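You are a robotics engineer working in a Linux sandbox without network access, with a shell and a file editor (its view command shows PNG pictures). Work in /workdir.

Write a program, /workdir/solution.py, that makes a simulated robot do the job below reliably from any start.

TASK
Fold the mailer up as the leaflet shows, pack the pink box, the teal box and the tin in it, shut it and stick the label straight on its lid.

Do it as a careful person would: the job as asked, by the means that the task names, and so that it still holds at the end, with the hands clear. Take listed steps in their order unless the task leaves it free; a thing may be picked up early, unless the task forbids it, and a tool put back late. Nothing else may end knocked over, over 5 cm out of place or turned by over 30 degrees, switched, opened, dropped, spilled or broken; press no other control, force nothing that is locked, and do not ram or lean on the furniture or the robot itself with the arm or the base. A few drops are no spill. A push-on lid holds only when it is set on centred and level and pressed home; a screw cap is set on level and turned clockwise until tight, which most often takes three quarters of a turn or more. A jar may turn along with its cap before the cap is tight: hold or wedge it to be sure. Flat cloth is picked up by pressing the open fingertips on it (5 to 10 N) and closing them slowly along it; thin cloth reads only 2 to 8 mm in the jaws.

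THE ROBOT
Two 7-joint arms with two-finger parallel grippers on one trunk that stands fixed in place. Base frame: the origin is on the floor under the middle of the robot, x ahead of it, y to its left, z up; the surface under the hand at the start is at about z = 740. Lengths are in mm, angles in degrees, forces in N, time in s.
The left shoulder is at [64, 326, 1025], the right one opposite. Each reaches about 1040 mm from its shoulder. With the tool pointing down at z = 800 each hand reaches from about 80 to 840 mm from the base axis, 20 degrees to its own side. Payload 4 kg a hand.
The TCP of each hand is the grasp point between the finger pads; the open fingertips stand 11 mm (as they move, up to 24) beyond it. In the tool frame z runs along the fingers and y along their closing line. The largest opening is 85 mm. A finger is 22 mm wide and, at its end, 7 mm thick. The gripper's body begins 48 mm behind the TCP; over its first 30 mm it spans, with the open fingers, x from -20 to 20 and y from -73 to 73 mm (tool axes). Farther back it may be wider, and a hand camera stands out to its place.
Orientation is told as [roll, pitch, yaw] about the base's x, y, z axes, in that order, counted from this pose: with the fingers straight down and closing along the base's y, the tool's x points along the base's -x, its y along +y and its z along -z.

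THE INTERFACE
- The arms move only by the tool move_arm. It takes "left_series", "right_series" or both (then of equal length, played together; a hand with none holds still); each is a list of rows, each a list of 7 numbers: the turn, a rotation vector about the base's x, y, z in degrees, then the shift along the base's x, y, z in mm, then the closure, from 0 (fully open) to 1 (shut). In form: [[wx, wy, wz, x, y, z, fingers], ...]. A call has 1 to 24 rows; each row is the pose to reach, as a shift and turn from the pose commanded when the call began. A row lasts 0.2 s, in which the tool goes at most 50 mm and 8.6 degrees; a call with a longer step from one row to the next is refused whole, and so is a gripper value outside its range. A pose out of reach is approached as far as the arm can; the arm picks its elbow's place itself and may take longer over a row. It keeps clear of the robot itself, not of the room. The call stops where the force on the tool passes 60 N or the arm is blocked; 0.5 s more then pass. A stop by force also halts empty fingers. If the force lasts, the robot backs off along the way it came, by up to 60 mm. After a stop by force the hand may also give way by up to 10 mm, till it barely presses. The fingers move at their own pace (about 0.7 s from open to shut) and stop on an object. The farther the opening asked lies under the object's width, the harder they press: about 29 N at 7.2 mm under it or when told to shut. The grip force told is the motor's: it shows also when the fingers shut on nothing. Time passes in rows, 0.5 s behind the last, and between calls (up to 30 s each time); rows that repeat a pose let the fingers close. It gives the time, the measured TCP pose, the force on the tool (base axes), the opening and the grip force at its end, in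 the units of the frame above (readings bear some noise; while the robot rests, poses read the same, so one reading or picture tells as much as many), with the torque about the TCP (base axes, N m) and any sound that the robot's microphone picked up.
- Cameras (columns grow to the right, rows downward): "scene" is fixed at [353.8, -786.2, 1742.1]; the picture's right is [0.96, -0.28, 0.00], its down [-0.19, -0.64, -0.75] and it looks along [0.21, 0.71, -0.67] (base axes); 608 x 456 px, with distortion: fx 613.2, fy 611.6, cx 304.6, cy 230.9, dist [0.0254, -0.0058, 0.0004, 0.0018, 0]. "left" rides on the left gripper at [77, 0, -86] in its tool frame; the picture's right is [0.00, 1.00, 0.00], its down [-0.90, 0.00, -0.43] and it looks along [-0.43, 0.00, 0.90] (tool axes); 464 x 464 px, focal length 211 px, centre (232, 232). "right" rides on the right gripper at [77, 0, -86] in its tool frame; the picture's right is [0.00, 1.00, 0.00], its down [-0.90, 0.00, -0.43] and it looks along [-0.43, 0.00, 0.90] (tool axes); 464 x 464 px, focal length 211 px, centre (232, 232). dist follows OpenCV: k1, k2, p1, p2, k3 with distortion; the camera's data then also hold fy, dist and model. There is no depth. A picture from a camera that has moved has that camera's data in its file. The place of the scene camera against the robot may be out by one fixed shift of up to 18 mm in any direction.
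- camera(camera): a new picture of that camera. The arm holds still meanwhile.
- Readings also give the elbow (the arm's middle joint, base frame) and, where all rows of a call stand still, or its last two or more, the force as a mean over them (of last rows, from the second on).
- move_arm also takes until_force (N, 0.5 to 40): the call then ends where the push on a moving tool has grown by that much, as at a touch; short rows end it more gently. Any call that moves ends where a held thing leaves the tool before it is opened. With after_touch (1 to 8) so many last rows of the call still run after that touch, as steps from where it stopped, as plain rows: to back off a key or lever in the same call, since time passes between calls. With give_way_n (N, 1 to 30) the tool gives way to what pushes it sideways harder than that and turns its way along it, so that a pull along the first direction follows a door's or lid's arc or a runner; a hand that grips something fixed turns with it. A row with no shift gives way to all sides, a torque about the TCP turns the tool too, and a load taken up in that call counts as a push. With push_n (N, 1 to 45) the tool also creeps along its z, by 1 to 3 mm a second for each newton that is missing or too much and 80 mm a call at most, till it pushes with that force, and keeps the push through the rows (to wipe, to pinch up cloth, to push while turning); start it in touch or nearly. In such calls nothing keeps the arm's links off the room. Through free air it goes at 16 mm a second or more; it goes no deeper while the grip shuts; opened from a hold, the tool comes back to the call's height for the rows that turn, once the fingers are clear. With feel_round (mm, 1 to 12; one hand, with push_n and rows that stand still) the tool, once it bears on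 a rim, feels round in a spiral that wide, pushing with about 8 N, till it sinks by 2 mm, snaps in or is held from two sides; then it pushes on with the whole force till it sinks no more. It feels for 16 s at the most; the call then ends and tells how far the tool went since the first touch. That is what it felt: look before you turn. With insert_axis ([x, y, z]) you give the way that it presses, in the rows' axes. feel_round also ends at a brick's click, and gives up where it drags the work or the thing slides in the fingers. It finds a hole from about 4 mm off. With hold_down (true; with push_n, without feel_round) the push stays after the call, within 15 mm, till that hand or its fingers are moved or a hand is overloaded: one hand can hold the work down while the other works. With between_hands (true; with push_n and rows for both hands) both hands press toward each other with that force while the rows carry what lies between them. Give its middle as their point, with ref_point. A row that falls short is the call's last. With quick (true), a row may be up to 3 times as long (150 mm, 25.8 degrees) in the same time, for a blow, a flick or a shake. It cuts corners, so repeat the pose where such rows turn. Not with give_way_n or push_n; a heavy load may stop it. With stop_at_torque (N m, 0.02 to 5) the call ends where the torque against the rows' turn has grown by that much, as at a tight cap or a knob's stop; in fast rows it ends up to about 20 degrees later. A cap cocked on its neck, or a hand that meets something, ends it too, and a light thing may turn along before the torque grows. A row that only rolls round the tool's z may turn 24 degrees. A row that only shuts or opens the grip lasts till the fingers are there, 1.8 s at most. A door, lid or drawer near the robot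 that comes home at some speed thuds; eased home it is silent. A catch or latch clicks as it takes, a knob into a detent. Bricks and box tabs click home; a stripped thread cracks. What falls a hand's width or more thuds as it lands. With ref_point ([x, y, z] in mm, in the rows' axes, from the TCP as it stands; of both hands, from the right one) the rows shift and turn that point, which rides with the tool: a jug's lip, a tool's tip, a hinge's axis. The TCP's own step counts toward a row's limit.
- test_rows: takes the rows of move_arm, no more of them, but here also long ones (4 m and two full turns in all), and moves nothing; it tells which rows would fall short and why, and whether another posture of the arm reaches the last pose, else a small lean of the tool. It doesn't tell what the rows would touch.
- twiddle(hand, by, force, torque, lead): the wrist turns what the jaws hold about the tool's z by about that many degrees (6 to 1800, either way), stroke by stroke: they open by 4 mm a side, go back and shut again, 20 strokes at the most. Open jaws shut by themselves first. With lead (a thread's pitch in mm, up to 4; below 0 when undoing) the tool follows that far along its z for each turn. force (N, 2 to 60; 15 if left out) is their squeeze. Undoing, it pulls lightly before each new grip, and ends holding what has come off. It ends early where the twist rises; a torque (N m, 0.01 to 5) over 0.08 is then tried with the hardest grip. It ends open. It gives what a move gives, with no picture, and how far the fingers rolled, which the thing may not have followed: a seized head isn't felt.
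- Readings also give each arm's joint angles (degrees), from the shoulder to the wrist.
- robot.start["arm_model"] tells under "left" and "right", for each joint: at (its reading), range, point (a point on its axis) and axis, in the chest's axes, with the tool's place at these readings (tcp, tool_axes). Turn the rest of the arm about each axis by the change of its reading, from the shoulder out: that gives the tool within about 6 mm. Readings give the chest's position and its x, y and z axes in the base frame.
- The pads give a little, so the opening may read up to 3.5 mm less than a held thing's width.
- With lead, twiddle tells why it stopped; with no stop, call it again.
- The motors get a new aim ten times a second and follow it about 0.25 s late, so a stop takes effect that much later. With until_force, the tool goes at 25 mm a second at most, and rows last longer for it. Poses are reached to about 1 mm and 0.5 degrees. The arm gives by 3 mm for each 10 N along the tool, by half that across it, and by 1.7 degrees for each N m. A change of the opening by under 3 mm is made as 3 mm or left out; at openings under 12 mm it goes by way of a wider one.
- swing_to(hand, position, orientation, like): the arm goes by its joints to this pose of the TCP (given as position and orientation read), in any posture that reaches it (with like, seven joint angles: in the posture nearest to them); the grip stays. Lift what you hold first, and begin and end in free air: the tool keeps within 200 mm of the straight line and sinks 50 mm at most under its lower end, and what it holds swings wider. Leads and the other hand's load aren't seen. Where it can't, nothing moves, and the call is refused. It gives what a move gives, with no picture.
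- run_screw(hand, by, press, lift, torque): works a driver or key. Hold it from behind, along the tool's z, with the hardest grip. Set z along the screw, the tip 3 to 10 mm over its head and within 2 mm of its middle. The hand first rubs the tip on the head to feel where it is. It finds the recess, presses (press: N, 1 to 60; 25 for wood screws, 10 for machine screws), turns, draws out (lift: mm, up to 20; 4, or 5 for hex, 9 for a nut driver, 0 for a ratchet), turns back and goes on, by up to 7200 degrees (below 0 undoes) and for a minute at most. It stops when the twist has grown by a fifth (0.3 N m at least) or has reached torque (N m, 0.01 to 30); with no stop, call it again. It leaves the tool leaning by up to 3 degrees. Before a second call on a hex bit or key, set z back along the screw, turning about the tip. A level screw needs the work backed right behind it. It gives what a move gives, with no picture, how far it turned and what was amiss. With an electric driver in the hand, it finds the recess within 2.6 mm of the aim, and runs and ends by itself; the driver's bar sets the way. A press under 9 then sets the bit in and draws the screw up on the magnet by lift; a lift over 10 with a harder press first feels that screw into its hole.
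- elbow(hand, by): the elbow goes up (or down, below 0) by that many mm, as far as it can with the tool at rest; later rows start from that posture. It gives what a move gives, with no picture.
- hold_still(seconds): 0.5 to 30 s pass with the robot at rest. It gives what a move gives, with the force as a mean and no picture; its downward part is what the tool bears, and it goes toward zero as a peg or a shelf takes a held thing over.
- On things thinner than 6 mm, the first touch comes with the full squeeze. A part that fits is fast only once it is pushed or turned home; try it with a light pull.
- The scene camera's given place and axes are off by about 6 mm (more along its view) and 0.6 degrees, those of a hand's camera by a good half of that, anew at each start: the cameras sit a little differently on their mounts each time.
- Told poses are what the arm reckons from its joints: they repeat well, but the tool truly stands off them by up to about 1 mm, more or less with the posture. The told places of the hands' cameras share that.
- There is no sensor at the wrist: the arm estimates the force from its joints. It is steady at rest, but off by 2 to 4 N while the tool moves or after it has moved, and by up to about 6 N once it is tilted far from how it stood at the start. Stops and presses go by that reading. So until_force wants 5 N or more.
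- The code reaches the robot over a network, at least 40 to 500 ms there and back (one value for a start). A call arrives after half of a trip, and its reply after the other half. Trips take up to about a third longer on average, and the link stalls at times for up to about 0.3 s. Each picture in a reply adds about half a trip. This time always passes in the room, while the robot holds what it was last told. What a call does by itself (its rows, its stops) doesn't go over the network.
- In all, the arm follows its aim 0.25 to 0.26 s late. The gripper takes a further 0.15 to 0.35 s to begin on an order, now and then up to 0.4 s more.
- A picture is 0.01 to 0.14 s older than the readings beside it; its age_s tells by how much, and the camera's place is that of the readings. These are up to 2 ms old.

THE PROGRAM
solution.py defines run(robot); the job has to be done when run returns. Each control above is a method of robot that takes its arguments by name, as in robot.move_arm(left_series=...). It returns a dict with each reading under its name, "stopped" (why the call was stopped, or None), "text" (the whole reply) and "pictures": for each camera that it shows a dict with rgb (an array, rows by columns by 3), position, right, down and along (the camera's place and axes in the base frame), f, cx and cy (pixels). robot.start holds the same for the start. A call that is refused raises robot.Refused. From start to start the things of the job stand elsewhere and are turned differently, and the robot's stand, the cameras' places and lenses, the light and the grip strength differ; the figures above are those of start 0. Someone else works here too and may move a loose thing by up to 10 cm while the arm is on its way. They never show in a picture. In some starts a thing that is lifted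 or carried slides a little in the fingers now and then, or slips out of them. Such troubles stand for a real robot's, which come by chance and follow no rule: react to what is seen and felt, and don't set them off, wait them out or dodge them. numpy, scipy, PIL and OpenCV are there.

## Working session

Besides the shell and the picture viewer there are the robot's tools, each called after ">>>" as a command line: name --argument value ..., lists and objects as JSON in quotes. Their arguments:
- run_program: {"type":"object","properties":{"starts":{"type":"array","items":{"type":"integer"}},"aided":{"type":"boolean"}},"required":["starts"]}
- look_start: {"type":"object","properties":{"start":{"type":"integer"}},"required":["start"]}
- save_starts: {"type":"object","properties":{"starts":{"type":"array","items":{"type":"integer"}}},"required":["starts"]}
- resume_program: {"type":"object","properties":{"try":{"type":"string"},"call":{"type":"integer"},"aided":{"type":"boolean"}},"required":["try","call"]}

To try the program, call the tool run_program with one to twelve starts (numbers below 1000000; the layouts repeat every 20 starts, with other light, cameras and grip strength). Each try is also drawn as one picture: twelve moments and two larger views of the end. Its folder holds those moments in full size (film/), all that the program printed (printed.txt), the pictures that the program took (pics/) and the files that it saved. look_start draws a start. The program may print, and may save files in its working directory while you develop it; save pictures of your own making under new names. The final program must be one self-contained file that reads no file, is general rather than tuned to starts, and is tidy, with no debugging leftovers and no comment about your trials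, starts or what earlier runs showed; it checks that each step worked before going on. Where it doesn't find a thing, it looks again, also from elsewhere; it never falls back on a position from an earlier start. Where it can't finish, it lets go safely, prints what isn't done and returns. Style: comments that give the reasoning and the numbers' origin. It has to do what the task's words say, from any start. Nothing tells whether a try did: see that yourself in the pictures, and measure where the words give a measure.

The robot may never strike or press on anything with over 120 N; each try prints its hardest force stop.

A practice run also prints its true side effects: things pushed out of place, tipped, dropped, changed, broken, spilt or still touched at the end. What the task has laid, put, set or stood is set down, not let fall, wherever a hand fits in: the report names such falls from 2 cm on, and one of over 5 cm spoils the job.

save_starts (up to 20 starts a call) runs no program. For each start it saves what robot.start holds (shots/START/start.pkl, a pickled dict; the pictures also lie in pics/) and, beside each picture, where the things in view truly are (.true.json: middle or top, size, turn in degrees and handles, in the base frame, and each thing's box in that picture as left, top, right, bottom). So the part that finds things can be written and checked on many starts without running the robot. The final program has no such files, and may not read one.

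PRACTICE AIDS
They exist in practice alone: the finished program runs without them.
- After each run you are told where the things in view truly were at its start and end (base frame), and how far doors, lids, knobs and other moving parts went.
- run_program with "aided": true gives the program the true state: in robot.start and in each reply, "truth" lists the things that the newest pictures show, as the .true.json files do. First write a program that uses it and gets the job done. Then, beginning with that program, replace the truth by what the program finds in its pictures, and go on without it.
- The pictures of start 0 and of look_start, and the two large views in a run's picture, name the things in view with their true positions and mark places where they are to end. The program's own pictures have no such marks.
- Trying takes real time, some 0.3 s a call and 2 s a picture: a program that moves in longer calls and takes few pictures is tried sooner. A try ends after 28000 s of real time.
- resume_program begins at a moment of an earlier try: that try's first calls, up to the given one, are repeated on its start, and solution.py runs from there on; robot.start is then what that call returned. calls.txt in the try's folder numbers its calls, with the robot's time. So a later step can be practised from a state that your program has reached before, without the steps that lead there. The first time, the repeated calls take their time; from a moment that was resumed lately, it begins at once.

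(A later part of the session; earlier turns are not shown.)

```bash
cd /workdir && wc -l lib0.py kin0.py vis0.py fake.py && cat lib0.py
```

```text
  547 lib0.py
   91 kin0.py
   28 vis0.py
   36 fake.py
  702 total
import numpy as np, cv2, time
from scipy.spatial.transform import Rotation as Rot, Slerp
np.set_printoptions(precision=1, suppress=True, linewidth=200)
R0 = np.diag([-1.0, 1.0, -1.0])
def rpy2R(o): return Rot.from_euler('xyz', o, degrees=True).as_matrix() @ R0
def R2rpy(R): return Rot.from_matrix(R @ R0.T).as_euler('xyz', degrees=True)
def rot(axis, deg):
    a=np.asarray(axis,float); return Rot.from_rotvec(a/np.linalg.norm(a)*np.radians(deg)).as_matrix()
def Rz(d): return rot([0,0,1],d)
def unit(v): v=np.asarray(v,float); return v/np.linalg.norm(v)
def V(*a): return np.array(a,float)
CAMP=V(77,0,-86); CAMR=np.array([[0,1,0],[-0.9035,0,-0.4286],[-0.4286,0,0.9035]]).T  # columns right, down, along in tool
class Bot:
    def __init__(s, robot):
        s.r=robot; s.last=robot.start; s.cmd={}; s.g={}; s.arms={h:Arm(robot.start,h) for h in ('left','right')}
        for h in ('left','right'):
            s.sync(h); s.g[h]=float(np.clip(1-s.last[h+'_finger_gap']/85,0,1))
    def pose(s,h): return np.array(s.last[h+'_position'],float), rpy2R(s.last[h+'_orientation'])
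    def sync(s,h): s.cmd[h]=s.pose(h)
    def force(s,h): return np.array(s.last[h+'_contact_force'])
    def plan(s,h,wps,step=45,astep=8):
        p,R=s.cmd[h]; g=s.g[h]; out=[]
        for w in wps:
            p1=p if w[0] is None else np.asarray(w[0],float); R1=R if len(w)<2 or w[1] is None else w[1]; g1=g if len(w)<3 or w[2] is None else w[2]
            rv=Rot.from_matrix(R1@R.T).as_rotvec()
            n=max(1,int(np.ceil(max(np.linalg.norm(p1-p)/step,np.degrees(np.linalg.norm(rv))/astep)-1e-6)))
            for k in range(1,n+1):
                out.append((p+(p1-p)*k/n, Rot.from_rotvec(rv*k/n).as_matrix()@R, g1))
            p,R,g=p1,R1,g1
        return out
    def play(s,paths,**kw):
        n=max(len(v) for v in paths.values())
        paths={h:v+[v[-1]]*(n-len(v)) for h,v in paths.items()}
        for i in range(0,n,24):
            a={}
            for h,v in paths.items():
                p0,R0_=s.cmd[h]
                a[h+'_series']=[[*map(float,np.degrees(Rot.from_matrix(R@R0_.T).as_rotvec())),*map(float,p-p0),float(g)] for p,R,g in v[i:i+24]]
            q0={h:s.last[h+'_joint angles'] for h in paths}; c0=dict(s.cmd)
            s.last=s.r.move_arm(**a,**kw)
            for h,v in paths.items(): LOG.append((h,q0[h],c0[h],v[i:i+24],s.last[h+'_joint angles'],s.last['stopped'],s.last['t']))
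            for h,v in paths.items():
                p,R,g=v[i:i+24][-1]; s.cmd[h]=(p,R); s.g[h]=g
            s.notes()
            if 'out of reach' in s.last['text']:
                for h in paths:
                    if h+' hand out of reach' in s.last['text']: s.sync(h)
                if i+24<n: raise RuntimeError('out of reach')
            if s.last['stopped']:
                for h in paths: s.sync(h)
                if 'left the tool' in s.last['stopped'] and not kw.get('until_force'):
                    row=int(s.last['stopped'].split('row ')[1].split()[0])
                    return s.play({h:s.plan(h,v[i+row-1:]) for h,v in paths.items()},**kw)
                break
        return s.last
    def notes(s):
        for l in s.last['text'].split('\n'):
            if l and not l.startswith(('t:','left_','right_','chest','left joints','right joints','stops so far')): print('  NOTE',l[:260])
    def go(s,h,*wps,step=45,astep=8,**kw): return s.play({h:s.plan(h,wps,step,astep)},**kw)
    def go2(s,l,r,step=45,astep=8,**kw): return s.play({'left':s.plan('left',l,step,astep),'right':s.plan('right',r,step,astep)},**kw)
    def swing(s,h,p,R,like=None):
        kw={} if like is None else dict(like=[float(x) for x in like])
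        s.last=s.r.swing_to(hand=h,position=[float(x) for x in p],orientation=[float(x) for x in R2rpy(R)],**kw); s.sync(h)
    def pic(s,c):
        r=s.r.camera(camera=c); s.rep=r; return r['pictures'][c]
    def show(s,tag,hs=('left','right')):
        L=s.last
        print(tag,'t',L['t'],' | '.join(f"{h} p{np.array(L[h+'_position'])} o{np.array(L[h+'_orientation'])} F{np.array(L[h+'_contact_force'])} gap {L[h+'_finger_gap']} j{np.array(L[h+'_joint angles']).round(0)}" for h in hs))
def campose(eye,target,up=(0,0,1)):
    al=unit(np.asarray(target,float)-eye); rt=unit(np.cross(al,up)); dn=np.cross(al,rt)
    R=np.c_[rt,dn,al]@CAMR.T
    R=Rot.from_matrix(R).as_matrix()
    return np.asarray(eye,float)-R@CAMP, R
def tool(z,x):
    z=unit(z); x=np.asarray(x,float); x=unit(x-(x@z)*z); return np.c_[x,np.cross(z,x),z]
def S(d): return np.sin(np.radians(d))
def C(d): return np.cos(np.radians(d))
def tipz(g):
    # fingertip beyond TCP: parallelogram link of 57 mm
    gap=85*(1-g); return np.sqrt(57.15**2-(gap/2-5.5)**2)-32.7
class Frame:
    def __init__(s,o,yaw): s.o=np.asarray(o,float); s.yaw=yaw; s.R=Rz(yaw)
    def p(s,*v): return s.o+s.R@(V(*v) if len(v)==3 else np.asarray(v[0],float))
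    def inv(s,p): return s.R.T@(np.asarray(p,float)-s.o)
    def tip(s,t,Rm,g=1.0,off=(0,0,0)):
        R=s.R@Rm; return (s.p(t)-R@(V(0,0,tipz(g))+np.asarray(off,float)),R,g)
def truth(b,rep=None):
    return {t['name']:t for t in (rep or b.last)['truth']}
SH={'mailer front wall':'FW','mailer back wall':'BW','mailer lid':'LID','mailer tuck flap':'TK'}
for sd,c in (('left','l'),('right','r')):
    for n,k in (('front ear','FE'),('back ear','BE'),('outer wall','OW'),('wall top','WT'),('inner wall','IW'),('lid wing','WG')): SH[f'mailer {sd} {n}']=c+k
def st(b,tag,M=None,hs=('left','right')):
    T=truth(b) if 'truth' in b.last else {}
    s=f"{tag} t{b.last['t']:.0f} "
    if 'mailer' in T: m=T['mailer']; s+=f"M{[int(x) for x in m['centre']]},{m['yaw']:.0f},{m['tilt']:.0f} "
    s+=' '.join(f"{SH[n]}={T[n]['now']:.0f}" for n in SH if n in T and abs(T[n]['now'])>=0.5 and SH[n] not in HIDE)
    for h in hs:
        p,R=b.pose(h); t=p+R@V(0,0,tipz(1-b.last[h+'_finger_gap']/85))
        F=b.force(h)
        if M: t=M.inv(t); F=M.R.T@F
        s+=f" |{h[0]} {t} F{F.round(0)}"
    for k in b.last:
        if 'sound' in k or 'heard' in k: s+=f' {k}:{b.last[k]}'
    print(s)
def trueM(b):
    m=truth(b)['mailer']; return Frame([m['centre'][0],m['centre'][1],740],m['yaw'])
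HIDE=set()
HAND={1:'right',-1:'left'}
def pinchR(d,a,phi,camside=1):
    # tool z runs against d, leaning by phi toward a; camera on the upper side (away from a) if camside=1
    d=unit(d); a=unit(a)
    return tool(-(d*C(phi)+a*S(phi)), camside*(d*S(phi)-a*C(phi)))
def FWpinch(M,s,th,x=40,r=18,phi=40,g=1.0,dz=0,dn=0):
    d=V(0,-C(th),S(th)); n=V(0,S(th),C(th))
    return M.tip(V(s*x,-49.5,1.5+dz)+d*r+n*dn,pinchR(d,V(s,0,0),phi),g)
def holdR(s,lean=45): return tool([-s*S(lean),0,-C(lean)],[-s,0,0])
def hold(M,s,x,y,press,g=0.12,lean=45): return M.tip((s*x,y,3+11*S(lean)-press),holdR(s,lean),g)
def wait(n): return [(None,)]*n
def arc(f,a0,a1,step=6): return [f(a) for a in np.linspace(a0,a1,max(1,int(np.ceil(abs(a1-a0)/step)))+1)[1:]]
SHOULDER={'left':V(62,330),'right':V(62,-330)}
def split(h,p,R):
    z=R[:,2]; ax=np.cross([0,0,-1],z); n=np.linalg.norm(ax)
    tl=ax/n*np.arctan2(n,-z[2]) if n>1e-9 else np.zeros(3)
    x=Rot.from_rotvec(-tl).as_matrix()@R[:,0]
    w=(p-310*z)[:2]-SHOULDER[h]; az=np.degrees(np.arctan2(w[1],w[0]))
    psi=np.degrees(np.arctan2(x[1],x[0]))
    return tl,az+(psi-az+180)%360-180
def join(tl,psi): return Rot.from_rotvec(tl).as_matrix()@tool([0,0,-1],[C(psi),S(psi),0])
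def turnpath(h,a,w):
    t0,y0=split(h,a[0],a[1]); t1,y1=split(h,w[0],w[1])
    n=max(1,int(np.ceil((abs(y1-y0)+np.degrees(np.linalg.norm(t1-t0)))/24)))
    return [(a[0]+(w[0]-a[0])*k/n,join(t0+(t1-t0)*k/n,y0+(y1-y0)*k/n),w[2]) for k in range(1,n+1)]
def travel(b,h,w,z=860,back=0):
    # rise, cross over, come down along the tool
    p,R=b.cmd[h]; pre=w[0]-w[1][:,2]*back
    a=(V(p[0],p[1],max(p[2],z)),R,b.g[h]); c=(V(pre[0],pre[1],max(pre[2],z)),w[1],w[2])
    return [a]+turnpath(h,a,c)+[(pre,w[1],w[2]),w]

def flift(b,h,M,P,n,L,pen,amax,g=0.4,tilt=7,cam=1,trace=(),off_=True):
    n=unit(n); RR=tool(-n*S(tilt)+V(0,0,-C(tilt)),cam*np.cross([0,0,-1],n))
    sg=np.sign(RR[:,1]@n); off=(0,sg*85*(1-g)/2,0); z0=7*S(tilt)
    T=lambda u,z: M.tip(V(*P)+n*u+V(0,0,z),RR,g,off)
    A=lambda a:T((L-pen)*C(a)-L,z0-1+(L-pen)*S(a)+3*min(1,a/10))
    b.go(h,*travel(b,h,T(8,8),z=830))
    b.go(h,T(7,z0-1),T(-pen,z0-1),step=3); st(b,'push',M)
    a0=0
    for a in list(trace)+[amax]:
        b.go(h,*arc(A,a0,a,5)); a0=a; st(b,' arc%d'%a,M,[h])
    if off_: b.go(h,T(-L+L*C(amax)+5,L+15),step=10); st(b,' off',M,[])
def wallpinch(M,hinge,u,a,th,x,r,phi,g,dn=0,cam=1):
    # hinge: point on the crease; u: flat direction of the flap; a: along the crease toward the hand's side
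    u=V(*u); a=V(*a); d=u*C(th)+V(0,0,S(th)); n=-u*S(th)+V(0,0,C(th))
    return M.tip(V(*hinge)+a*x+d*r+n*dn,pinchR(d,a,phi,cam),g)
def FWp(M,s,th,x,r,phi,g=1,dz=0,**k): return wallpinch(M,(0,-49.5,1.5+dz),(0,-1,0),(s,0,0),th,x,r,phi,g,**k)
def home(b):
    swingn(b,'left',(V(480,260,950),tool([0,0,-1],[0,-1,0])))
    swingn(b,'right',(V(480,-200,950),tool([0,0,-1],[0,1,0])))
def IWp(M,s,th,y=0,r=26,phi=0,g=1,cam=1,dz=0): return wallpinch(M,(s*149.3,0,1.5+dz),(s,0,0),(0,-1,0),th,-y,r,phi,g,cam=cam)
def wallaxes(f,th):
    # f=-1 front wall, +1 back wall: returns hinge point, direction up the wall, inner normal
    return V(0,f*49.5,1.5),V(0,f*C(th),S(th)),V(0,-f*S(th),C(th))
def earp(M,s,f,th,be,e,r,phi,g=1,dz=0,dx=0):
    H,d,n=wallaxes(f,th); E=V(s,0,0)*C(be)+n*S(be)
    return M.tip(H+V(s*(90+dx),0,dz)+E*e+d*r,pinchR(d,E,phi),g)
def grab_floor(b,s,M,x,y,press=15):
    h=HAND[s]
    b.go(h,*travel(b,h,hold(M,s,x,y,-10),z=830))
    b.go(h,hold(M,s,x,y,press),step=6)
def leave_floor(b,s,M,x,y):
    b.go(HAND[s],hold(M,s,x,y,-15),hold(M,s,x+130,y,-130))

def lerp(f,a,b,step=6):
    a=V(*a); b=V(*b); n=max(1,int(np.ceil(np.abs(b-a).max()/step)))
    return [f(*(a+(b-a)*k/n)) for k in range(1,n+1)]
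def BWp(M,s,th,x,r,phi,g=1,dy=0,dz=0,**k): return wallpinch(M,(0,49.5+dy,1.5+dz),(0,1,0),(s,0,0),th,x,r,phi,g,**k)
def vhold(M,s,x,y,z,lean=8): return M.tip((x,y,3+11*S(lean)+z),tool([-s*S(lean),0,-C(lean)],[s,0,0]),1)
def vgrab(b,s,M,x,y,press=9):
    h=HAND[s]
    b.go(h,*travel(b,h,vhold(M,s,x,y,10),z=860))
    b.go(h,vhold(M,s,x,y,-press),step=6)
def vleave(b,s,M,x,y):
    b.go(HAND[s],vhold(M,s,x,y,70),vhold(M,s,x+s*170,y-60,150))
def Wp(M,s,f,th,x,r,phi,g=1,dz=0,**k): return wallpinch(M,(0,f*49.5,1.5+dz),(0,f,0),(s,0,0),th,x,r,phi,g,**k)
def raise_wall(b,M,f,lift=True):
    s=-1; h='left'; hy=-15 if f>0 else 5
    vgrab(b,1,M,45,hy); st(b,'hold',M,['right'])
    if lift: flift(b,h,M,(-133,f*69,0),(-1,0,0),43,5,80,cam=f)
    P=lambda th,be,**k:earp(M,s,f,th,be,17,21,68,**k)
    b.go(h,*travel(b,h,P(0,80,g=0.1,dx=4),z=810,back=35)); b.show('',[h])
    b.go(h,P(0,80),*wait(3)); st(b,'pinch',M,[h]); print(b.last[h+'_finger_gap'])
    K=[(0,80),(5,65),(35,45),(65,20),(85,0),(85,-12),(85,0)]
    b.go(h,*sum((lerp(P,a,c) for a,c in zip(K,K[1:])),[])); st(b,'up',M,[h]); b.show('',[h])
    F=lambda th,**k:Wp(M,s,f,th,84,27,50,**k)
    b.go(h,P(85,0,g=0.85),*wait(3),F(85,g=0.85,dn=3),step=10,astep=5)
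    b.go(h,F(85),*wait(3)); st(b,'regrip',M,[h]); print(b.last[h+'_finger_gap'])
    vleave(b,1,M,45,hy)
    b.go(h,*arc(lambda a:F(a,dz=-2),85,134)); st(b,'over',M,[h]); b.show('',[h])
    b.go(h,*wait(10),*arc(F,134,78)); st(b,'back',M,[h])
    w=F(78,g=0.7)
    b.go(h,w,*wait(4),(w[0]-w[1][:,2]*70,w[1],0.7),step=15); b.pic('scene'); st(b,'off',M,[])
def park(b,h,x=(1,0,0),force=False):
    s=1 if h=='left' else -1; w=(V(470,s*270,980),tool([0,0,-1],x),b.g[h])
    p,R=b.cmd[h]
    b.go(h,(V(p[0],p[1],max(p[2],900)),),(w[0],))
    swingn(b,h,w)
def ears(b,M,s,th=(73,70)):
    h=HAND[s]; R=holdR(s,35)
    for f,t in ((-1,th[0]),(1,th[1])):
        def P(be,off=12,z=22): 
            u=27*C(be)+off*S(be); v=27*S(be)-off*C(be)
            return M.tip((s*(90+u),f*(53-v),z),R,1)
        w=P(0,32)
        b.go(h,*travel(b,h,w,z=830,back=60)); 
        b.go(h,P(0),*arc(P,0,140,10)); st(b,'ear',M,[h])
        w=P(50); b.go(h,*arc(P,140,50,15),(w[0]-w[1][:,2]*80,),step=20); st(b,' off',M,[])
def rollpose(M,s,u,z,lam,w=34,y=-4,tilt=15):
    # (u,z): lower edge of the inner finger's pad
    R=rot([1,0,0],tilt)@tool([-s*S(lam),0,-C(lam)],[0,1,0]); g=1-w/85
    sg=np.sign(-s*R[0,1])
    return M.tip((s*u,y,z+11*S(tilt)),R,g,(0,sg*w/2,0))
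def owpush(b,M,s,th0=33):
    h=HAND[s]; R=holdR(s,35)
    P=lambda u,z=38:M.tip((s*(u+9),0,z-6),R,1)
    b.go(h,*travel(b,h,P(195,42),z=860))
    b.go(h,P(130,42),P(87,42),step=10); st(b,'owpush',M,[h])
    b.go(h,P(140,45),P(200,110),step=20); st(b,' off',M,[])
def owlift(b,M,s):
    h=HAND[s]; n=V(s,0,0); tilt=7; g=0.4
    RR=tool(-n*S(tilt)+V(0,0,-C(tilt)),-s*np.cross([0,0,-1],n))
    sg=np.sign(RR[:,1]@n); off=(0,sg*85*(1-g)/2,0); z0=7*S(tilt)
    T=lambda u,z: M.tip(V(s*(93.5+u),-24,z),RR,g,off)
    r=lambda a:np.interp(a,[0,70,90],[96,96,84])
    A=lambda a:T(r(a)*C(a),z0-1+r(a)*S(a)+3*min(1,a/10))
    b.go(h,*travel(b,h,T(109,8),z=830))
    b.go(h,T(108,z0-1),T(96,z0-1),step=3)
    b.go(h,*arc(A,0,80,5)); st(b,'80',M,[h])
    b.go(h,*arc(A,80,106,5)); st(b,'106',M,[h])
    b.go(h,T(0,90),T(0,125),step=10); st(b,'off',M,[])
def presspose(M,s,u,y,z,w,tau,lean=10):
    R=rot([1,0,0],tau)@tool([-s*S(lean),0,-C(lean)],[s,0,0])
    return M.tip((s*u,y,z),R,1-w/85)
def pushpose(M,f,th,down,x=30,r=37,back=0):
    R=tool([0,-f*S(8),-C(8)],[0,f,0])
    return M.tip((x,f*(49.5+r*C(th)+1.5*S(th)+back),1.5+r*S(th)-1.5*C(th)-down),R,1,(-11,0,0))
def raise_wall2(b,M,f,lift=True,holds=(2,)):
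    s=-1; h='left'; hy=-18 if f>0 else -10
    vgrab(b,1,M,45,hy); st(b,'hold',M,['right'])
    if lift: flift(b,h,M,(-133,f*69,0),(-1,0,0),43,5,80,cam=f)
    P=lambda th,be,**k:earp(M,s,f,th,be,17,21,68,**k)
    b.go(h,*travel(b,h,P(0,80,g=0.1,dx=4),z=810,back=35))
    b.go(h,P(0,80),*wait(3)); st(b,'pinch',M,[h]); print(b.last[h+'_finger_gap'])
    K=[(0,80),(5,65),(35,45),(65,20),(85,0)]
    b.go(h,*sum((lerp(P,a,c) for a,c in zip(K,K[1:])),[])); st(b,'up',M,[h])
    w=pushpose(M,f,90,-45,x=200,back=40)
    a=vhold(M,1,45,hy,70); c=vhold(M,1,215,-25,100)
    b.go('right',a,c,*turnpath('right',c,w))
    b.go(h,*arc(lambda a:P(a,0,dz=-1),85,124)); st(b,'over',M,[h])
    Q=lambda *a,**k:pushpose(M,f,*a,**k)
    b.go('right',Q(124,-40,back=25),Q(124,-6)); b.go('right',Q(124,4),step=4); st(b,'touch',M)
    w=P(124,0,g=0.85)
    b.go(h,w,*wait(3),(w[0]-w[1][:,2]*60+V(0,0,10),w[1],0.85),step=15); st(b,'letgo',M,['right'])
    D=lambda a:Q(a,np.interp(a,[100,124,132,150,161],[2,4,5,10,13]))
    b.go('right',*arc(D,124,161,3)); st(b,'down',M,['right'])
    for k,t in enumerate(holds):
        if k: b.go('right',*arc(D,90,161,4))
        b.last=b.r.hold_still(seconds=t); st(b,'held',M,['right'])
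        b.go('right',*arc(D,161,80,4)); st(b,'rest',M,[])
    b.go('right',Q(80,-40,back=40),Q(80,-80,x=200,back=40)); b.pic('scene'); st(b,'off',M,[])
def pushpose(M,f,th,down=0,x=-30,r=37,back=0,side=8):
< truncated lines 276-326 >
...)
    b.go(h,*travel(b,h,P(0,80,g=0.1,dx=4),z=810,back=35))
    b.go(h,P(0,80),*wait(3))
    K=[(0,80),(5,65),(35,45),(65,20),(85,0)]
    b.go(h,*sum((lerp(P,a,c) for a,c in zip(K,K[1:])),[]))
    Q=(lambda *a,**k:bwpush(M,*a,**k)) if f>0 else (lambda *a,**k:fwpush(M,*a,**k))
    w=Q(60,-10,x=190,r=172,back=25,side=35,lean=0) if f>0 else Q(60,-60,x=150,back=25)
    a=vhold(M,1,45,hy,70); c=vhold(M,1,215,-35,120)
    b.go('right',a,c,*turnpath('right',c,w))
    b.go(h,*arc(lambda a:P(a,0,dz=-1),85,124),*wait(10))
    w=P(72,0,g=0.8)
    b.go(h,*arc(lambda a:P(a,0),124,72),w,*wait(3),(w[0]-w[1][:,2]*60+V(0,0,10),w[1],0.8),step=15); st(b,'letgo',M,[])
    if f>0:
        c=vhold(M,-1,-175,0,50,12)
        b.go(h,*turnpath(h,b.cmd[h],c),vhold(M,-1,-162,0,8,12)); b.go(h,vhold(M,-1,-162,0,-15,12),step=6); st(b,'hold',M,[h])
        b.go('right',Q(60,x=40,r=172,back=25,side=35,lean=0))
        b.go('right',*arc(lambda a:Q(a,x=40,r=172,side=35,lean=0),60,130,5)); st(b,'swept',M,['right'])
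        b.go('right',*lerp(lambda a,r,x,sd,l:Q(a,0,x=x,r=r,side=sd,lean=l),(130,172,40,35,0),(132,43,-30,8,8),10)); st(b,'slid',M,['right'])
    else:
        fgrab(b,M,-1,x=35,y=18,out=20,front=12)
        b.go('right',Q(60,-30,back=25),Q(60,back=25))
        b.go('right',*arc(Q,60,132,5)); st(b,'swept',M,['right'])
    D=lambda a:Q(a,np.interp(a,[100,124,132,150,161],[1,2,3,9,12]))
    b.go('right',*arc(D,132,163,3)); st(b,'down',M,['right'])
    b.last=b.r.hold_still(seconds=hold); st(b,'held',M,['right'])
    b.go('right',*arc(D,163,80,4))
    b.go('right',Q(80,-40,back=40),Q(80,-80,x=200,back=40)); p,R=b.cmd[h]; b.go(h,(p-R[:,2]*80,)); b.pic('scene'); st(b,'off',M,[])
def ears2(b,M,s,hold=3):
    h=HAND[s]
    for f in (1,-1):
        def P(be,e,back=0):
            fr=np.interp(be,[0,80],[0,18]) if f>0 else 0
            cu=90+e*C(be)+1.5*S(be); cv=e*S(be)-1.5*C(be)-back
            v=cv+np.interp(be,[70,110],[-11,11])
            return M.tip((s*(cu+5.4),f*(49.5-v),13),leanR(s,40,fr),1)
        E=lambda be:P(be,np.interp(be,[0,70,90,110,150],[30,33,27,25,32]))
        b.go(h,*travel(b,h,P(0,26,38),z=830,back=70))
        b.go(h,E(0),*arc(E,0,152,8),step=10); st(b,'ear',M,[h])
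        b.last=b.r.hold_still(seconds=hold)
        w=E(55); b.go(h,*arc(E,152,55,10),(w[0]-w[1][:,2]*80,),step=20); st(b,' off',M,[])
def owlift(b,M,s):
    h=HAND[s]; tilt=7; g=0.4; RR=leanR(s,tilt,0)
    off=(0,np.sign(RR[0,1]*s)*85*(1-g)/2,0); z0=7*S(tilt)
    T=lambda u,z: M.tip(V(s*(93.5+u),-24,z),RR,g,off)
    r=lambda a:np.interp(a,[0,70,90],[96,96,84])
    A=lambda a:T(r(a)*C(a),z0-1+r(a)*S(a)+3*min(1,a/10))
    b.go(h,*travel(b,h,T(109,8),z=830))
    b.go(h,T(108,z0-1),T(96,z0-1),step=3)
    b.go(h,*arc(A,0,45,5)); st(b,'45',M,[h])
    b.go(h,*arc(A,45,92,5)); st(b,'92',M,[h])
    b.go(h,T(15,90),T(15,125),step=10); st(b,'off',M,[])
def rollpose(M,s,u,z,lam,w=58,y=-2,tilt=5):
    R=leanR(s,lam,tilt); g=1-w/85
    return M.tip((s*u,y,z+11*S(tilt)),R,g,(0,np.sign(-s*R[0,1])*w/2,0))
def roll(b,M,s):
    h=HAND[s]; P=lambda *a,**k:rollpose(M,s,*a,**k)
    b.go(h,*travel(b,h,P(200,46,25),z=870))
    E=lambda th,r=92:(93.4+r*C(th)+1.5*S(th)+6.3,1.5+r*S(th)-1.5*C(th)-3,25)
    b.go(h,*[P(*E(t)) for t in (33,42,52,62,72,82,90)],step=8); st(b,'90',M,[h])
    for q in (((80,88,25),(64,77,25)),((57,67,22),(57,56,18)),((58,46,12),(60,36,6),(61,23,0))):
        b.go(h,*[P(*k) for k in q],step=6,astep=4); st(b,str(q[-1]),M,[h])
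    for w in (40,26,0):
        b.go(h,(None,None,1-w/85),*wait(3)); st(b,'w%d'%w,M,[h]); print(b.last[h+'_finger_gap'],b.last[h+'_grasp_force'])
    b.pic(h)
    b.go(h,(None,None,0.6),*wait(4),P(73,90,0,w=34)); b.pic(h);  st(b,'off',M,[h])
def click(b,M,s):
    h=HAND[s]; T=lambda z,u=90:M.tip((s*u,0,z),leanR(s,0,6),1)
    b.go(h,T(90),*wait(3),T(60)); b.go(h,T(44),*wait(2),step=3); st(b,'click',M,[h]); b.go(h,T(90))
def wingp(M,s,ga,w=20,g=1,phi=55,y0=50.5,back=0):
    E=V(s*C(ga),-S(ga),0); R=pinchR(E,V(0,0,1),phi,-1)
    p,R_,g=M.tip(V(s*82,y0,106)+E*w,R,g); return (p-R_[:,2]*back,R_,g)
def wings(b,M,gmax=130,hold=3):
    for s in (-1,1):
        h=HAND[s]; b.go(h,*travel(b,h,wingp(M,s,0,g=0.6),z=950,back=50))
    b.go2([wingp(M,-1,0)]+wait(4),[wingp(M,1,0)]+wait(4)); st(b,'pinched',M); print(b.last['left_finger_gap'],b.last['right_finger_gap'])
    P=lambda a:wingp(M,1,a)
    b.go('right',*arc(P,0,gmax),*wait(5*hold)); st(b,'rwing',M,['right']); b.go('right',*arc(P,gmax,66))
    P=lambda a:wingp(M,-1,a)
    b.go('left',*arc(P,0,gmax),*wait(5*hold)); st(b,'lwing',M,['left']); b.go('left',*arc(P,gmax,62))
    b.go('right',wingp(M,1,66,g=0.8),*wait(3),wingp(M,1,66,g=0.8,back=70)); st(b,'roff',M,[])
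def tuckp(M,y,z,w=50,lam=5):
    R=leanR(1,25,-lam,(1,0,0)); return M.tip((25,y,z+4),R,1-w/85,(0,np.sign(-R[1,1])*w/2,0))
def tuck(b,M,hold=20):
    h='right'; P=lambda *a,**k:tuckp(M,*a,**k)
    b.go(h,*travel(b,h,P(75,179),z=970))
    b.go(h,P(60,179),P(43,175.5),P(30,164),step=5); st(b,'t60',M)
    b.go(h,P(22,147),P(21,128),P(24.5,118,lam=0),step=5); st(b,'t140',M)
    b.go(h,(None,None,0.7),*wait(3),(None,None,1),*wait(4)); st(b,'tshut',M); print(b.last['right_finger_gap'])
    b.last=b.r.hold_still(seconds=hold)
    b.go(h,(None,None,0),*wait(5),P(5,122,w=85,lam=0),P(5,200,w=85,lam=0),step=15); st(b,'toff',M,[])
def shut(b,M):
    h='left'
    b.go(h,wingp(M,-1,62,g=0.8),*wait(3),wingp(M,-1,62,g=0.8,back=70)); park(b,h)
    b.go(h,*travel(b,h,M.tip((-20,-52,26),leanR(-1,0,40),0.1,(-11,0,0)),z=900,back=50)); st(b,'stop',M,[h])
    h='right'
    P=lambda a,back=0,l=78:M.tip((20,49.5-l*C(a)+1.5*S(a)+back,50.6+l*S(a)+1.5*C(a)+4),leanR(1,20,-12,(0,1,0)),1,(-11,0,0))
    b.go(h,*travel(b,h,P(90,25),z=970)); a0=90
    for a in (60,40,28,20,10,0,-6):
        b.go(h,*arc(P,a0,a,4)); a0=a; st(b,'a%d'%a,M,[h])
        if a in (28,): b.pic('left')
    b.go(h,*wait(10)); b.go(h,P(15),P(60,-20),step=5); b.pic('scene'); st(b,'off',M,[])
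    b.last=b.r.hold_still(seconds=20); b.pic('left'); st(b,'later',M,[])
def wallhold(M,s,z,w,y=-8): return M.tip((s*90,y,z),leanR(s,0,8),1-w/85)
def wallgrab(b,M,s):
    h=HAND[s]; b.go(h,*travel(b,h,wallhold(M,s,70,34),z=880)); b.go(h,wallhold(M,s,24,34),step=15)
    b.go(h,(None,None,1),*wait(4)); b.go(h,wallhold(M,s,19,0),*wait(2)); st(b,'wallhold',M,[h]); print(b.last[h+'_finger_gap'],b.last[h+'_grasp_force'])
def wallleave(b,M,s):
    b.go(HAND[s],wallhold(M,s,23,0),(None,None,0.6),*wait(4),wallhold(M,s,100,34),step=20)
def owlift(b,M,s,dz=-1,pen=5):
    h=HAND[s]; tilt=7; g=0.4; RR=leanR(s,tilt,0)
    off=(0,np.sign(RR[0,1]*s)*85*(1-g)/2,0); z0=7*S(tilt)
    T=lambda u,z: M.tip(V(s*(93.5+u),-24,z),RR,g,off)
    r=lambda a:np.interp(a,[0,70,90],[101-pen,101-pen,84])
    A=lambda a:T(r(a)*C(a),z0+dz+r(a)*S(a)+3*min(1,a/10))
    b.go(h,*travel(b,h,T(109,8),z=830)); st(b,'above',M,[h])
    b.go(h,T(108,z0+dz),*wait(2),step=3); st(b,'down',M,[h]); b.pic(h)
    b.go(h,T(101-pen,z0+dz),*wait(2),step=3); st(b,'push',M,[h]); b.pic(h)
    b.go(h,*arc(A,0,10,5)); st(b,'10',M,[h])
    b.go(h,*arc(A,10,45,5)); st(b,'45',M,[h])
    b.go(h,*arc(A,45,92,5)); st(b,'92',M,[h])
    b.go(h,T(15,90),T(15,125),step=10); st(b,'off',M,[])
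def tilted(M,rho):
    T=Frame(M.o,M.yaw); Rx=rot([1,0,0],-rho); pv=V(0,51,0); T.o=M.p(pv-Rx@pv); T.R=M.R@Rx; return T
def fwhold(M,s,z,w,x=35): return M.tip((s*x,-49.5,z),leanR(s,12,0,(s,0,0)),1-w/85)
def fwgrab(b,M,s):
    h=HAND[s]; b.go(h,*travel(b,h,fwhold(M,s,70,30),z=880)); b.go(h,fwhold(M,s,16,30),step=15)
    b.go(h,(None,None,1),*wait(4)); b.go(h,fwhold(M,s,12,0),*wait(2)); st(b,'fwhold',M,[h]); print(b.last[h+'_finger_gap'],b.last[h+'_grasp_force'])
def fwleave(b,M,s):
    b.go(HAND[s],fwhold(M,s,16,0),(None,None,0.7),*wait(4),fwhold(M,s,100,26),step=20)
def scoop(b,M,s,rho=12):
    h=HAND[s]; o=HAND[-s]; g=0.4; RR=leanR(s,40,0)
    off=(0,np.sign(RR[0,1]*s)*85*(1-g)/2,0)
    T=lambda u,z: M.tip(V(s*(93.5+u),-32,z),RR,g,off)
    b.go(o,*arc(lambda a:fwhold(tilted(M,a),-s,15,0),0,rho,3)); st(b,'tilt',M,[o])
    b.go(h,*travel(b,h,T(112,20),z=830)); b.go(h,T(112,7),T(86,7),step=6); st(b,'under',M,[h]); b.pic(h)
    A=lambda a:T(86*C(a),7+86*S(a)-6*min(1,a/45))
    b.go(h,*arc(A,0,20,5)); st(b,'20',M,[h])
    b.go(o,*arc(lambda a:fwhold(tilted(M,a),-s,15,0),rho,0,3),fwhold(M,-s,12,0)); st(b,'flat',M,[o])
    b.go(h,*arc(A,20,55,5)); st(b,'55',M,[h])
    b.go(h,*arc(A,55,88,5)); st(b,'88',M,[h])
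    b.go(h,T(20,90),T(50,130),step=10); st(b,'off',M,[])

def roll(b,M,s):
    h=HAND[s]; P=lambda *a,**k:rollpose(M,s,*a,**k)
    E=lambda th,r=92:(93.4+r*C(th)+1.5*S(th)+6.3,1.5+r*S(th)-1.5*C(th)-3,25)
    up=[P(*E(t)) for t in (33,42,52,62,72,82,90)]; over=[P(*k) for k in ((80,88,25),(64,77,25),(57,67,22),(57,56,18),(58,46,12),(60,36,6),(61,23,0))]
    approach(b,h,[P(200,46,25)]+up+over,z=870)
    b.go(h,*up,step=8); b.go(h,*over,step=6,astep=4); st(b,'over',M,[h])
    b.go(h,(None,None,0.55),*wait(2),(None,None,1),*wait(4)); st(b,'w0',M,[h]); print(b.last[h+'_finger_gap'],b.last[h+'_grasp_force'])
    b.go(h,(None,None,0.6),*wait(4),P(73,90,0,w=34))
def slide(b,M,M2,s=-1):
    h=HAND[s]; approach(b,h,[fwhold(M,s,70,30),fwhold(M,s,16,30),fwhold(M2,s,16,30)],z=900); b.go(h,fwhold(M,s,16,30),step=15)
    b.go(h,(None,None,1),*wait(4)); b.go(h,fwhold(M2,s,16,0),step=15); b.go(h,(None,None,0.7),*wait(4),fwhold(M2,s,100,26),step=20)
def pack(b,M,name,xy,offs):
    h='left'; t=ITEMS[name]; c=V(*t['centre']); yaw=(t['yaw']-M.yaw-20+45)%90-45+M.yaw+20 if name!='tin' else M.yaw+20
    I=Frame([c[0],c[1],740],yaw); R=leanR(-1,0,12)
    G=lambda z,w,F=I,o=V(0,0,0):F.tip(o+V(0,-offs,11+z),R,1-w/85,(0,0,tipz(1-42/85)-tipz(1-w/85)))
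    o=V(*xy,3); put=[G(110,30,M,o),G(55,30,M,o),G(0,30,M,o)]
    approach(b,h,[G(50,66),G(0,66),G(110,30),G(110,30,M,V(-230,-10,0))]+put,z=860)
    b.go(h,G(0,66),step=20); b.go(h,G(0,30),*wait(4)); print(name,b.last['left_finger_gap'],b.last['left_grasp_force'])
    b.go(h,G(110,30),G(110,30,M,V(-230,-10,0)),put[0],put[1]); b.go(h,put[2],step=10); st(b,'put',M,[h])
    b.go(h,G(0,52,M,o),*wait(3),G(90,52,M,o),step=20); b.pic(h); t=truth(b,b.rep).get(name); print('  at',t and (M.inv(t['centre']),t['yaw']-M.yaw,t['tilt'])); b.go(h,G(110,52,M,V(-230,-10,0)))
def wings(b,M,gmax=132):
    for s in (-1,1):
        approach(b,HAND[s],[wingp(M,s,0,g=0.6)]+arc(lambda a:wingp(M,s,a),0,gmax,15),z=950,back=50)
    b.go2([wingp(M,-1,0)]+wait(4),[wingp(M,1,0)]+wait(4)); st(b,'pinched',M)
    for s in (1,-1):
        P=lambda a:wingp(M,s,a); b.go(HAND[s],*arc(P,0,gmax),*wait(10)); st(b,'wing',M,[HAND[s]]); b.go(HAND[s],*arc(P,gmax,68))
    b.go2(*[[wingp(M,s,68,g=0.8),*wait(3),wingp(M,s,68,g=0.8,back=70)] for s in (-1,1)]); st(b,'off',M,[])
def sidehold(M,s,z): return M.tip((s*98.5,-8,50+z),leanR(s,30,0),0.45)
def sidegrab(b,M,s=-1):
    h=HAND[s]; approach(b,h,[sidehold(M,s,8),sidehold(M,s,-8)],z=900,back=60); b.go(h,sidehold(M,s,-7),*wait(2),step=4); st(b,'side',M,[h])
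def tuckpinch(M,th,g=1,back=0,y0=51.5):
    d=V(0,-S(th),C(th)); p,R,g=M.tip(V(15,y0,146)+d*20,pinchR(d,V(1,0,0),40,-1),g); return (p-R[:,2]*back,R,g)
def tuck1(b,M,top=100):
    h='right'; P=lambda a,**k:tuckpinch(M,a,**k)
    approach(b,h,[P(0,g=0.6)]+arc(P,0,top,15),z=990,back=50); b.go(h,P(0),*wait(4)); st(b,'tpinch',M,[h])
    b.go(h,*arc(P,0,top,5),*wait(10)); st(b,'ttop',M,[h])
    b.go(h,*arc(P,top,48),P(48,g=0.8),*wait(3),P(48,g=0.8,back=60)); st(b,'toff',M,[])
def lidpt(al,l,dn=0): return V(0,49.5-l*C(al)+dn*S(al),50.6+l*S(al)+dn*C(al))
def vpose(M,pt,eps,w,finger,x=20,lam=12):
    # finger: -1 the front (lower) finger's inner tip edge is at pt, +1 the rear (upper) one's
    R=leanR(1,lam,90-eps,(1,0,0)); return M.tip(pt+V(x,0,0),R,1-w/85,(0,np.sign(finger*R[1,1]+1e-9 if eps>45 else finger*R[2,1])*w/2,11*np.tan(np.radians(lam))))
def vgrip(M,al,th,ka,rho=22,w=24):
    pt=lidpt(al,95.5+rho*C(th)+1.5*S(th),-rho*S(th)+1.5*C(th)); return vpose(M,pt,al+ka,w,-1)
def shut(b,M):
    h='right'; A=88.5
    down=[vpose(M,V(0,31,z),A,24,-1) for z in (195,165,150)]+[vgrip(M,A,120,0)]
    sw=arc(lambda a:vgrip(M,a,120,np.interp(a,[45,A],[30,0])),A,18,4)
    U=lambda al,eps,w,dn=1.5:vpose(M,lidpt(al,74,dn),eps,w,1)
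    fin=lerp(U,(18,48,24),(16,80,40),5)
    approach(b,h,down+sw+fin,z=990)
    b.go(h,*down,step=5); st(b,'v',M,[h])
    for k in (5,9,12,15):
        b.go(h,*sw[:k][-(5 if k==5 else 4 if k==9 else 3):]); st(b,'sw%d'%k,M,[h])
        if np.linalg.norm(b.force(h))>25: return
    b.go(h,*sw[15:]); st(b,'in',M,[h]); b.pic('scene')
    b.go(h,*fin); st(b,'open',M,[h])
    b.go(h,U(8,80,40),step=3); st(b,'a8',M,[h]); b.go(h,U(0,80,40,-2),*wait(3),step=3); st(b,'a0',M,[h]); b.go(h,U(0,80,40,-7),*wait(10),step=3); st(b,'a-',M,[h])
    b.go(h,U(10,80,40),step=3); st(b,'up',M,[h]); b.go(h,U(0,80,40,90)); st(b,'free',M,[]); b.last=b.r.hold_still(seconds=10); b.pic(h); st(b,'later',M,[])
def sidehold(M,s,z): return M.tip((s*98.5,-8,50+z),leanR(s,30,0,(s,0,0)),0.45)
def wing2p(M,s,x,w,z=104,yb=54.5,g=None): return M.tip((s*x,yb-w/2,z),leanR(s,35,0,(s,0,0)),1-(w if g is None else g)/85)
def wings2(b,M,hold=2):
    for s in (-1,1): approach(b,HAND[s],[wing2p(M,s,130,28),wing2p(M,s,68,28)],z=930,back=40)
    both=lambda f,**k:b.go2(f(-1),f(1),**k)
    both(lambda s:[wing2p(M,s,68,28)],step=6); st(b,'w2in',M)
    both(lambda s:[wing2p(M,s,68,20),*wait(2),wing2p(M,s,68,13,yb=53),*wait(2),wing2p(M,s,68,8,yb=52,g=3),*wait(2+5*hold)]); st(b,'w2shut',M); print(b.last['left_finger_gap'],b.last['right_finger_gap'])
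    both(lambda s:[wing2p(M,s,68,16),*wait(2),wing2p(M,s,68,28),*wait(2),wing2p(M,s,130,28)],step=8); st(b,'w2out',M,[])
    both(lambda s:[wing2p(M,s,175,28,z=170)])
def shut(b,M,th=130,rho=26,ain=15):
    h='right'; A=88.5
    down=[vpose(M,V(0,31,z),A,24,-1) for z in (195,165,150)]+[vgrip(M,A,th,0,rho)]
    sw=arc(lambda a:vgrip(M,a,th,np.interp(a,[ain,45,A],[35,(180-th)/2,0]),rho),A,ain,4)
    U=lambda al,eps,w,dn=1.5:vpose(M,lidpt(al,95.5-rho,dn),eps,w,1)
    fin=lerp(U,(ain,ain+35,24),(ain-2,80,46),5)
    approach(b,h,down+sw+fin,z=990)
    b.go(h,*down,step=5); st(b,'v',M,[h])
    for k0,k in ((0,6),(6,12),(12,15),(15,17),(17,99)):
        b.go(h,*sw[k0:k]); st(b,'sw%d'%k,M,[h])
        if np.linalg.norm(b.force(h))>25: return
    b.go(h,*fin); st(b,'open',M,[h])
    b.go(h,U(6,80,46),step=3); st(b,'a6',M,[h]); b.go(h,U(0,80,46,-1),*wait(3),step=3); st(b,'a0',M,[h]); b.go(h,U(0,80,46,-6),*wait(10),step=3); st(b,'a-',M,[h])
    b.go(h,U(10,80,46),step=3); st(b,'up',M,[h]); b.go(h,U(0,80,46,90)); st(b,'free',M,[]); b.last=b.r.hold_still(seconds=10); b.pic(h); st(b,'later',M,[])
def labp(F,x,y,z,w,eps=20,yaw=0,cam=-1):
    R=Rz(yaw)@tool([0,C(eps),-S(eps)],[cam,0,0]); return F.tip((x,y,z),R,1-w/85)
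def labst(b,tag,F,rep=None):
    t=truth(b,rep).get('label'); p,R=b.pose('right'); tp=p+R[:,2]*tipz(1-b.last['right_finger_gap']/85)
    print(tag,'t%.0f'%b.last['t'],'label',t and (F.inv(t['centre']),round(t['yaw']-F.yaw),t['tilt']),'tip',F.inv(tp),'F',F.R.T@b.force('right'),'gap',b.last['right_finger_gap'])
```

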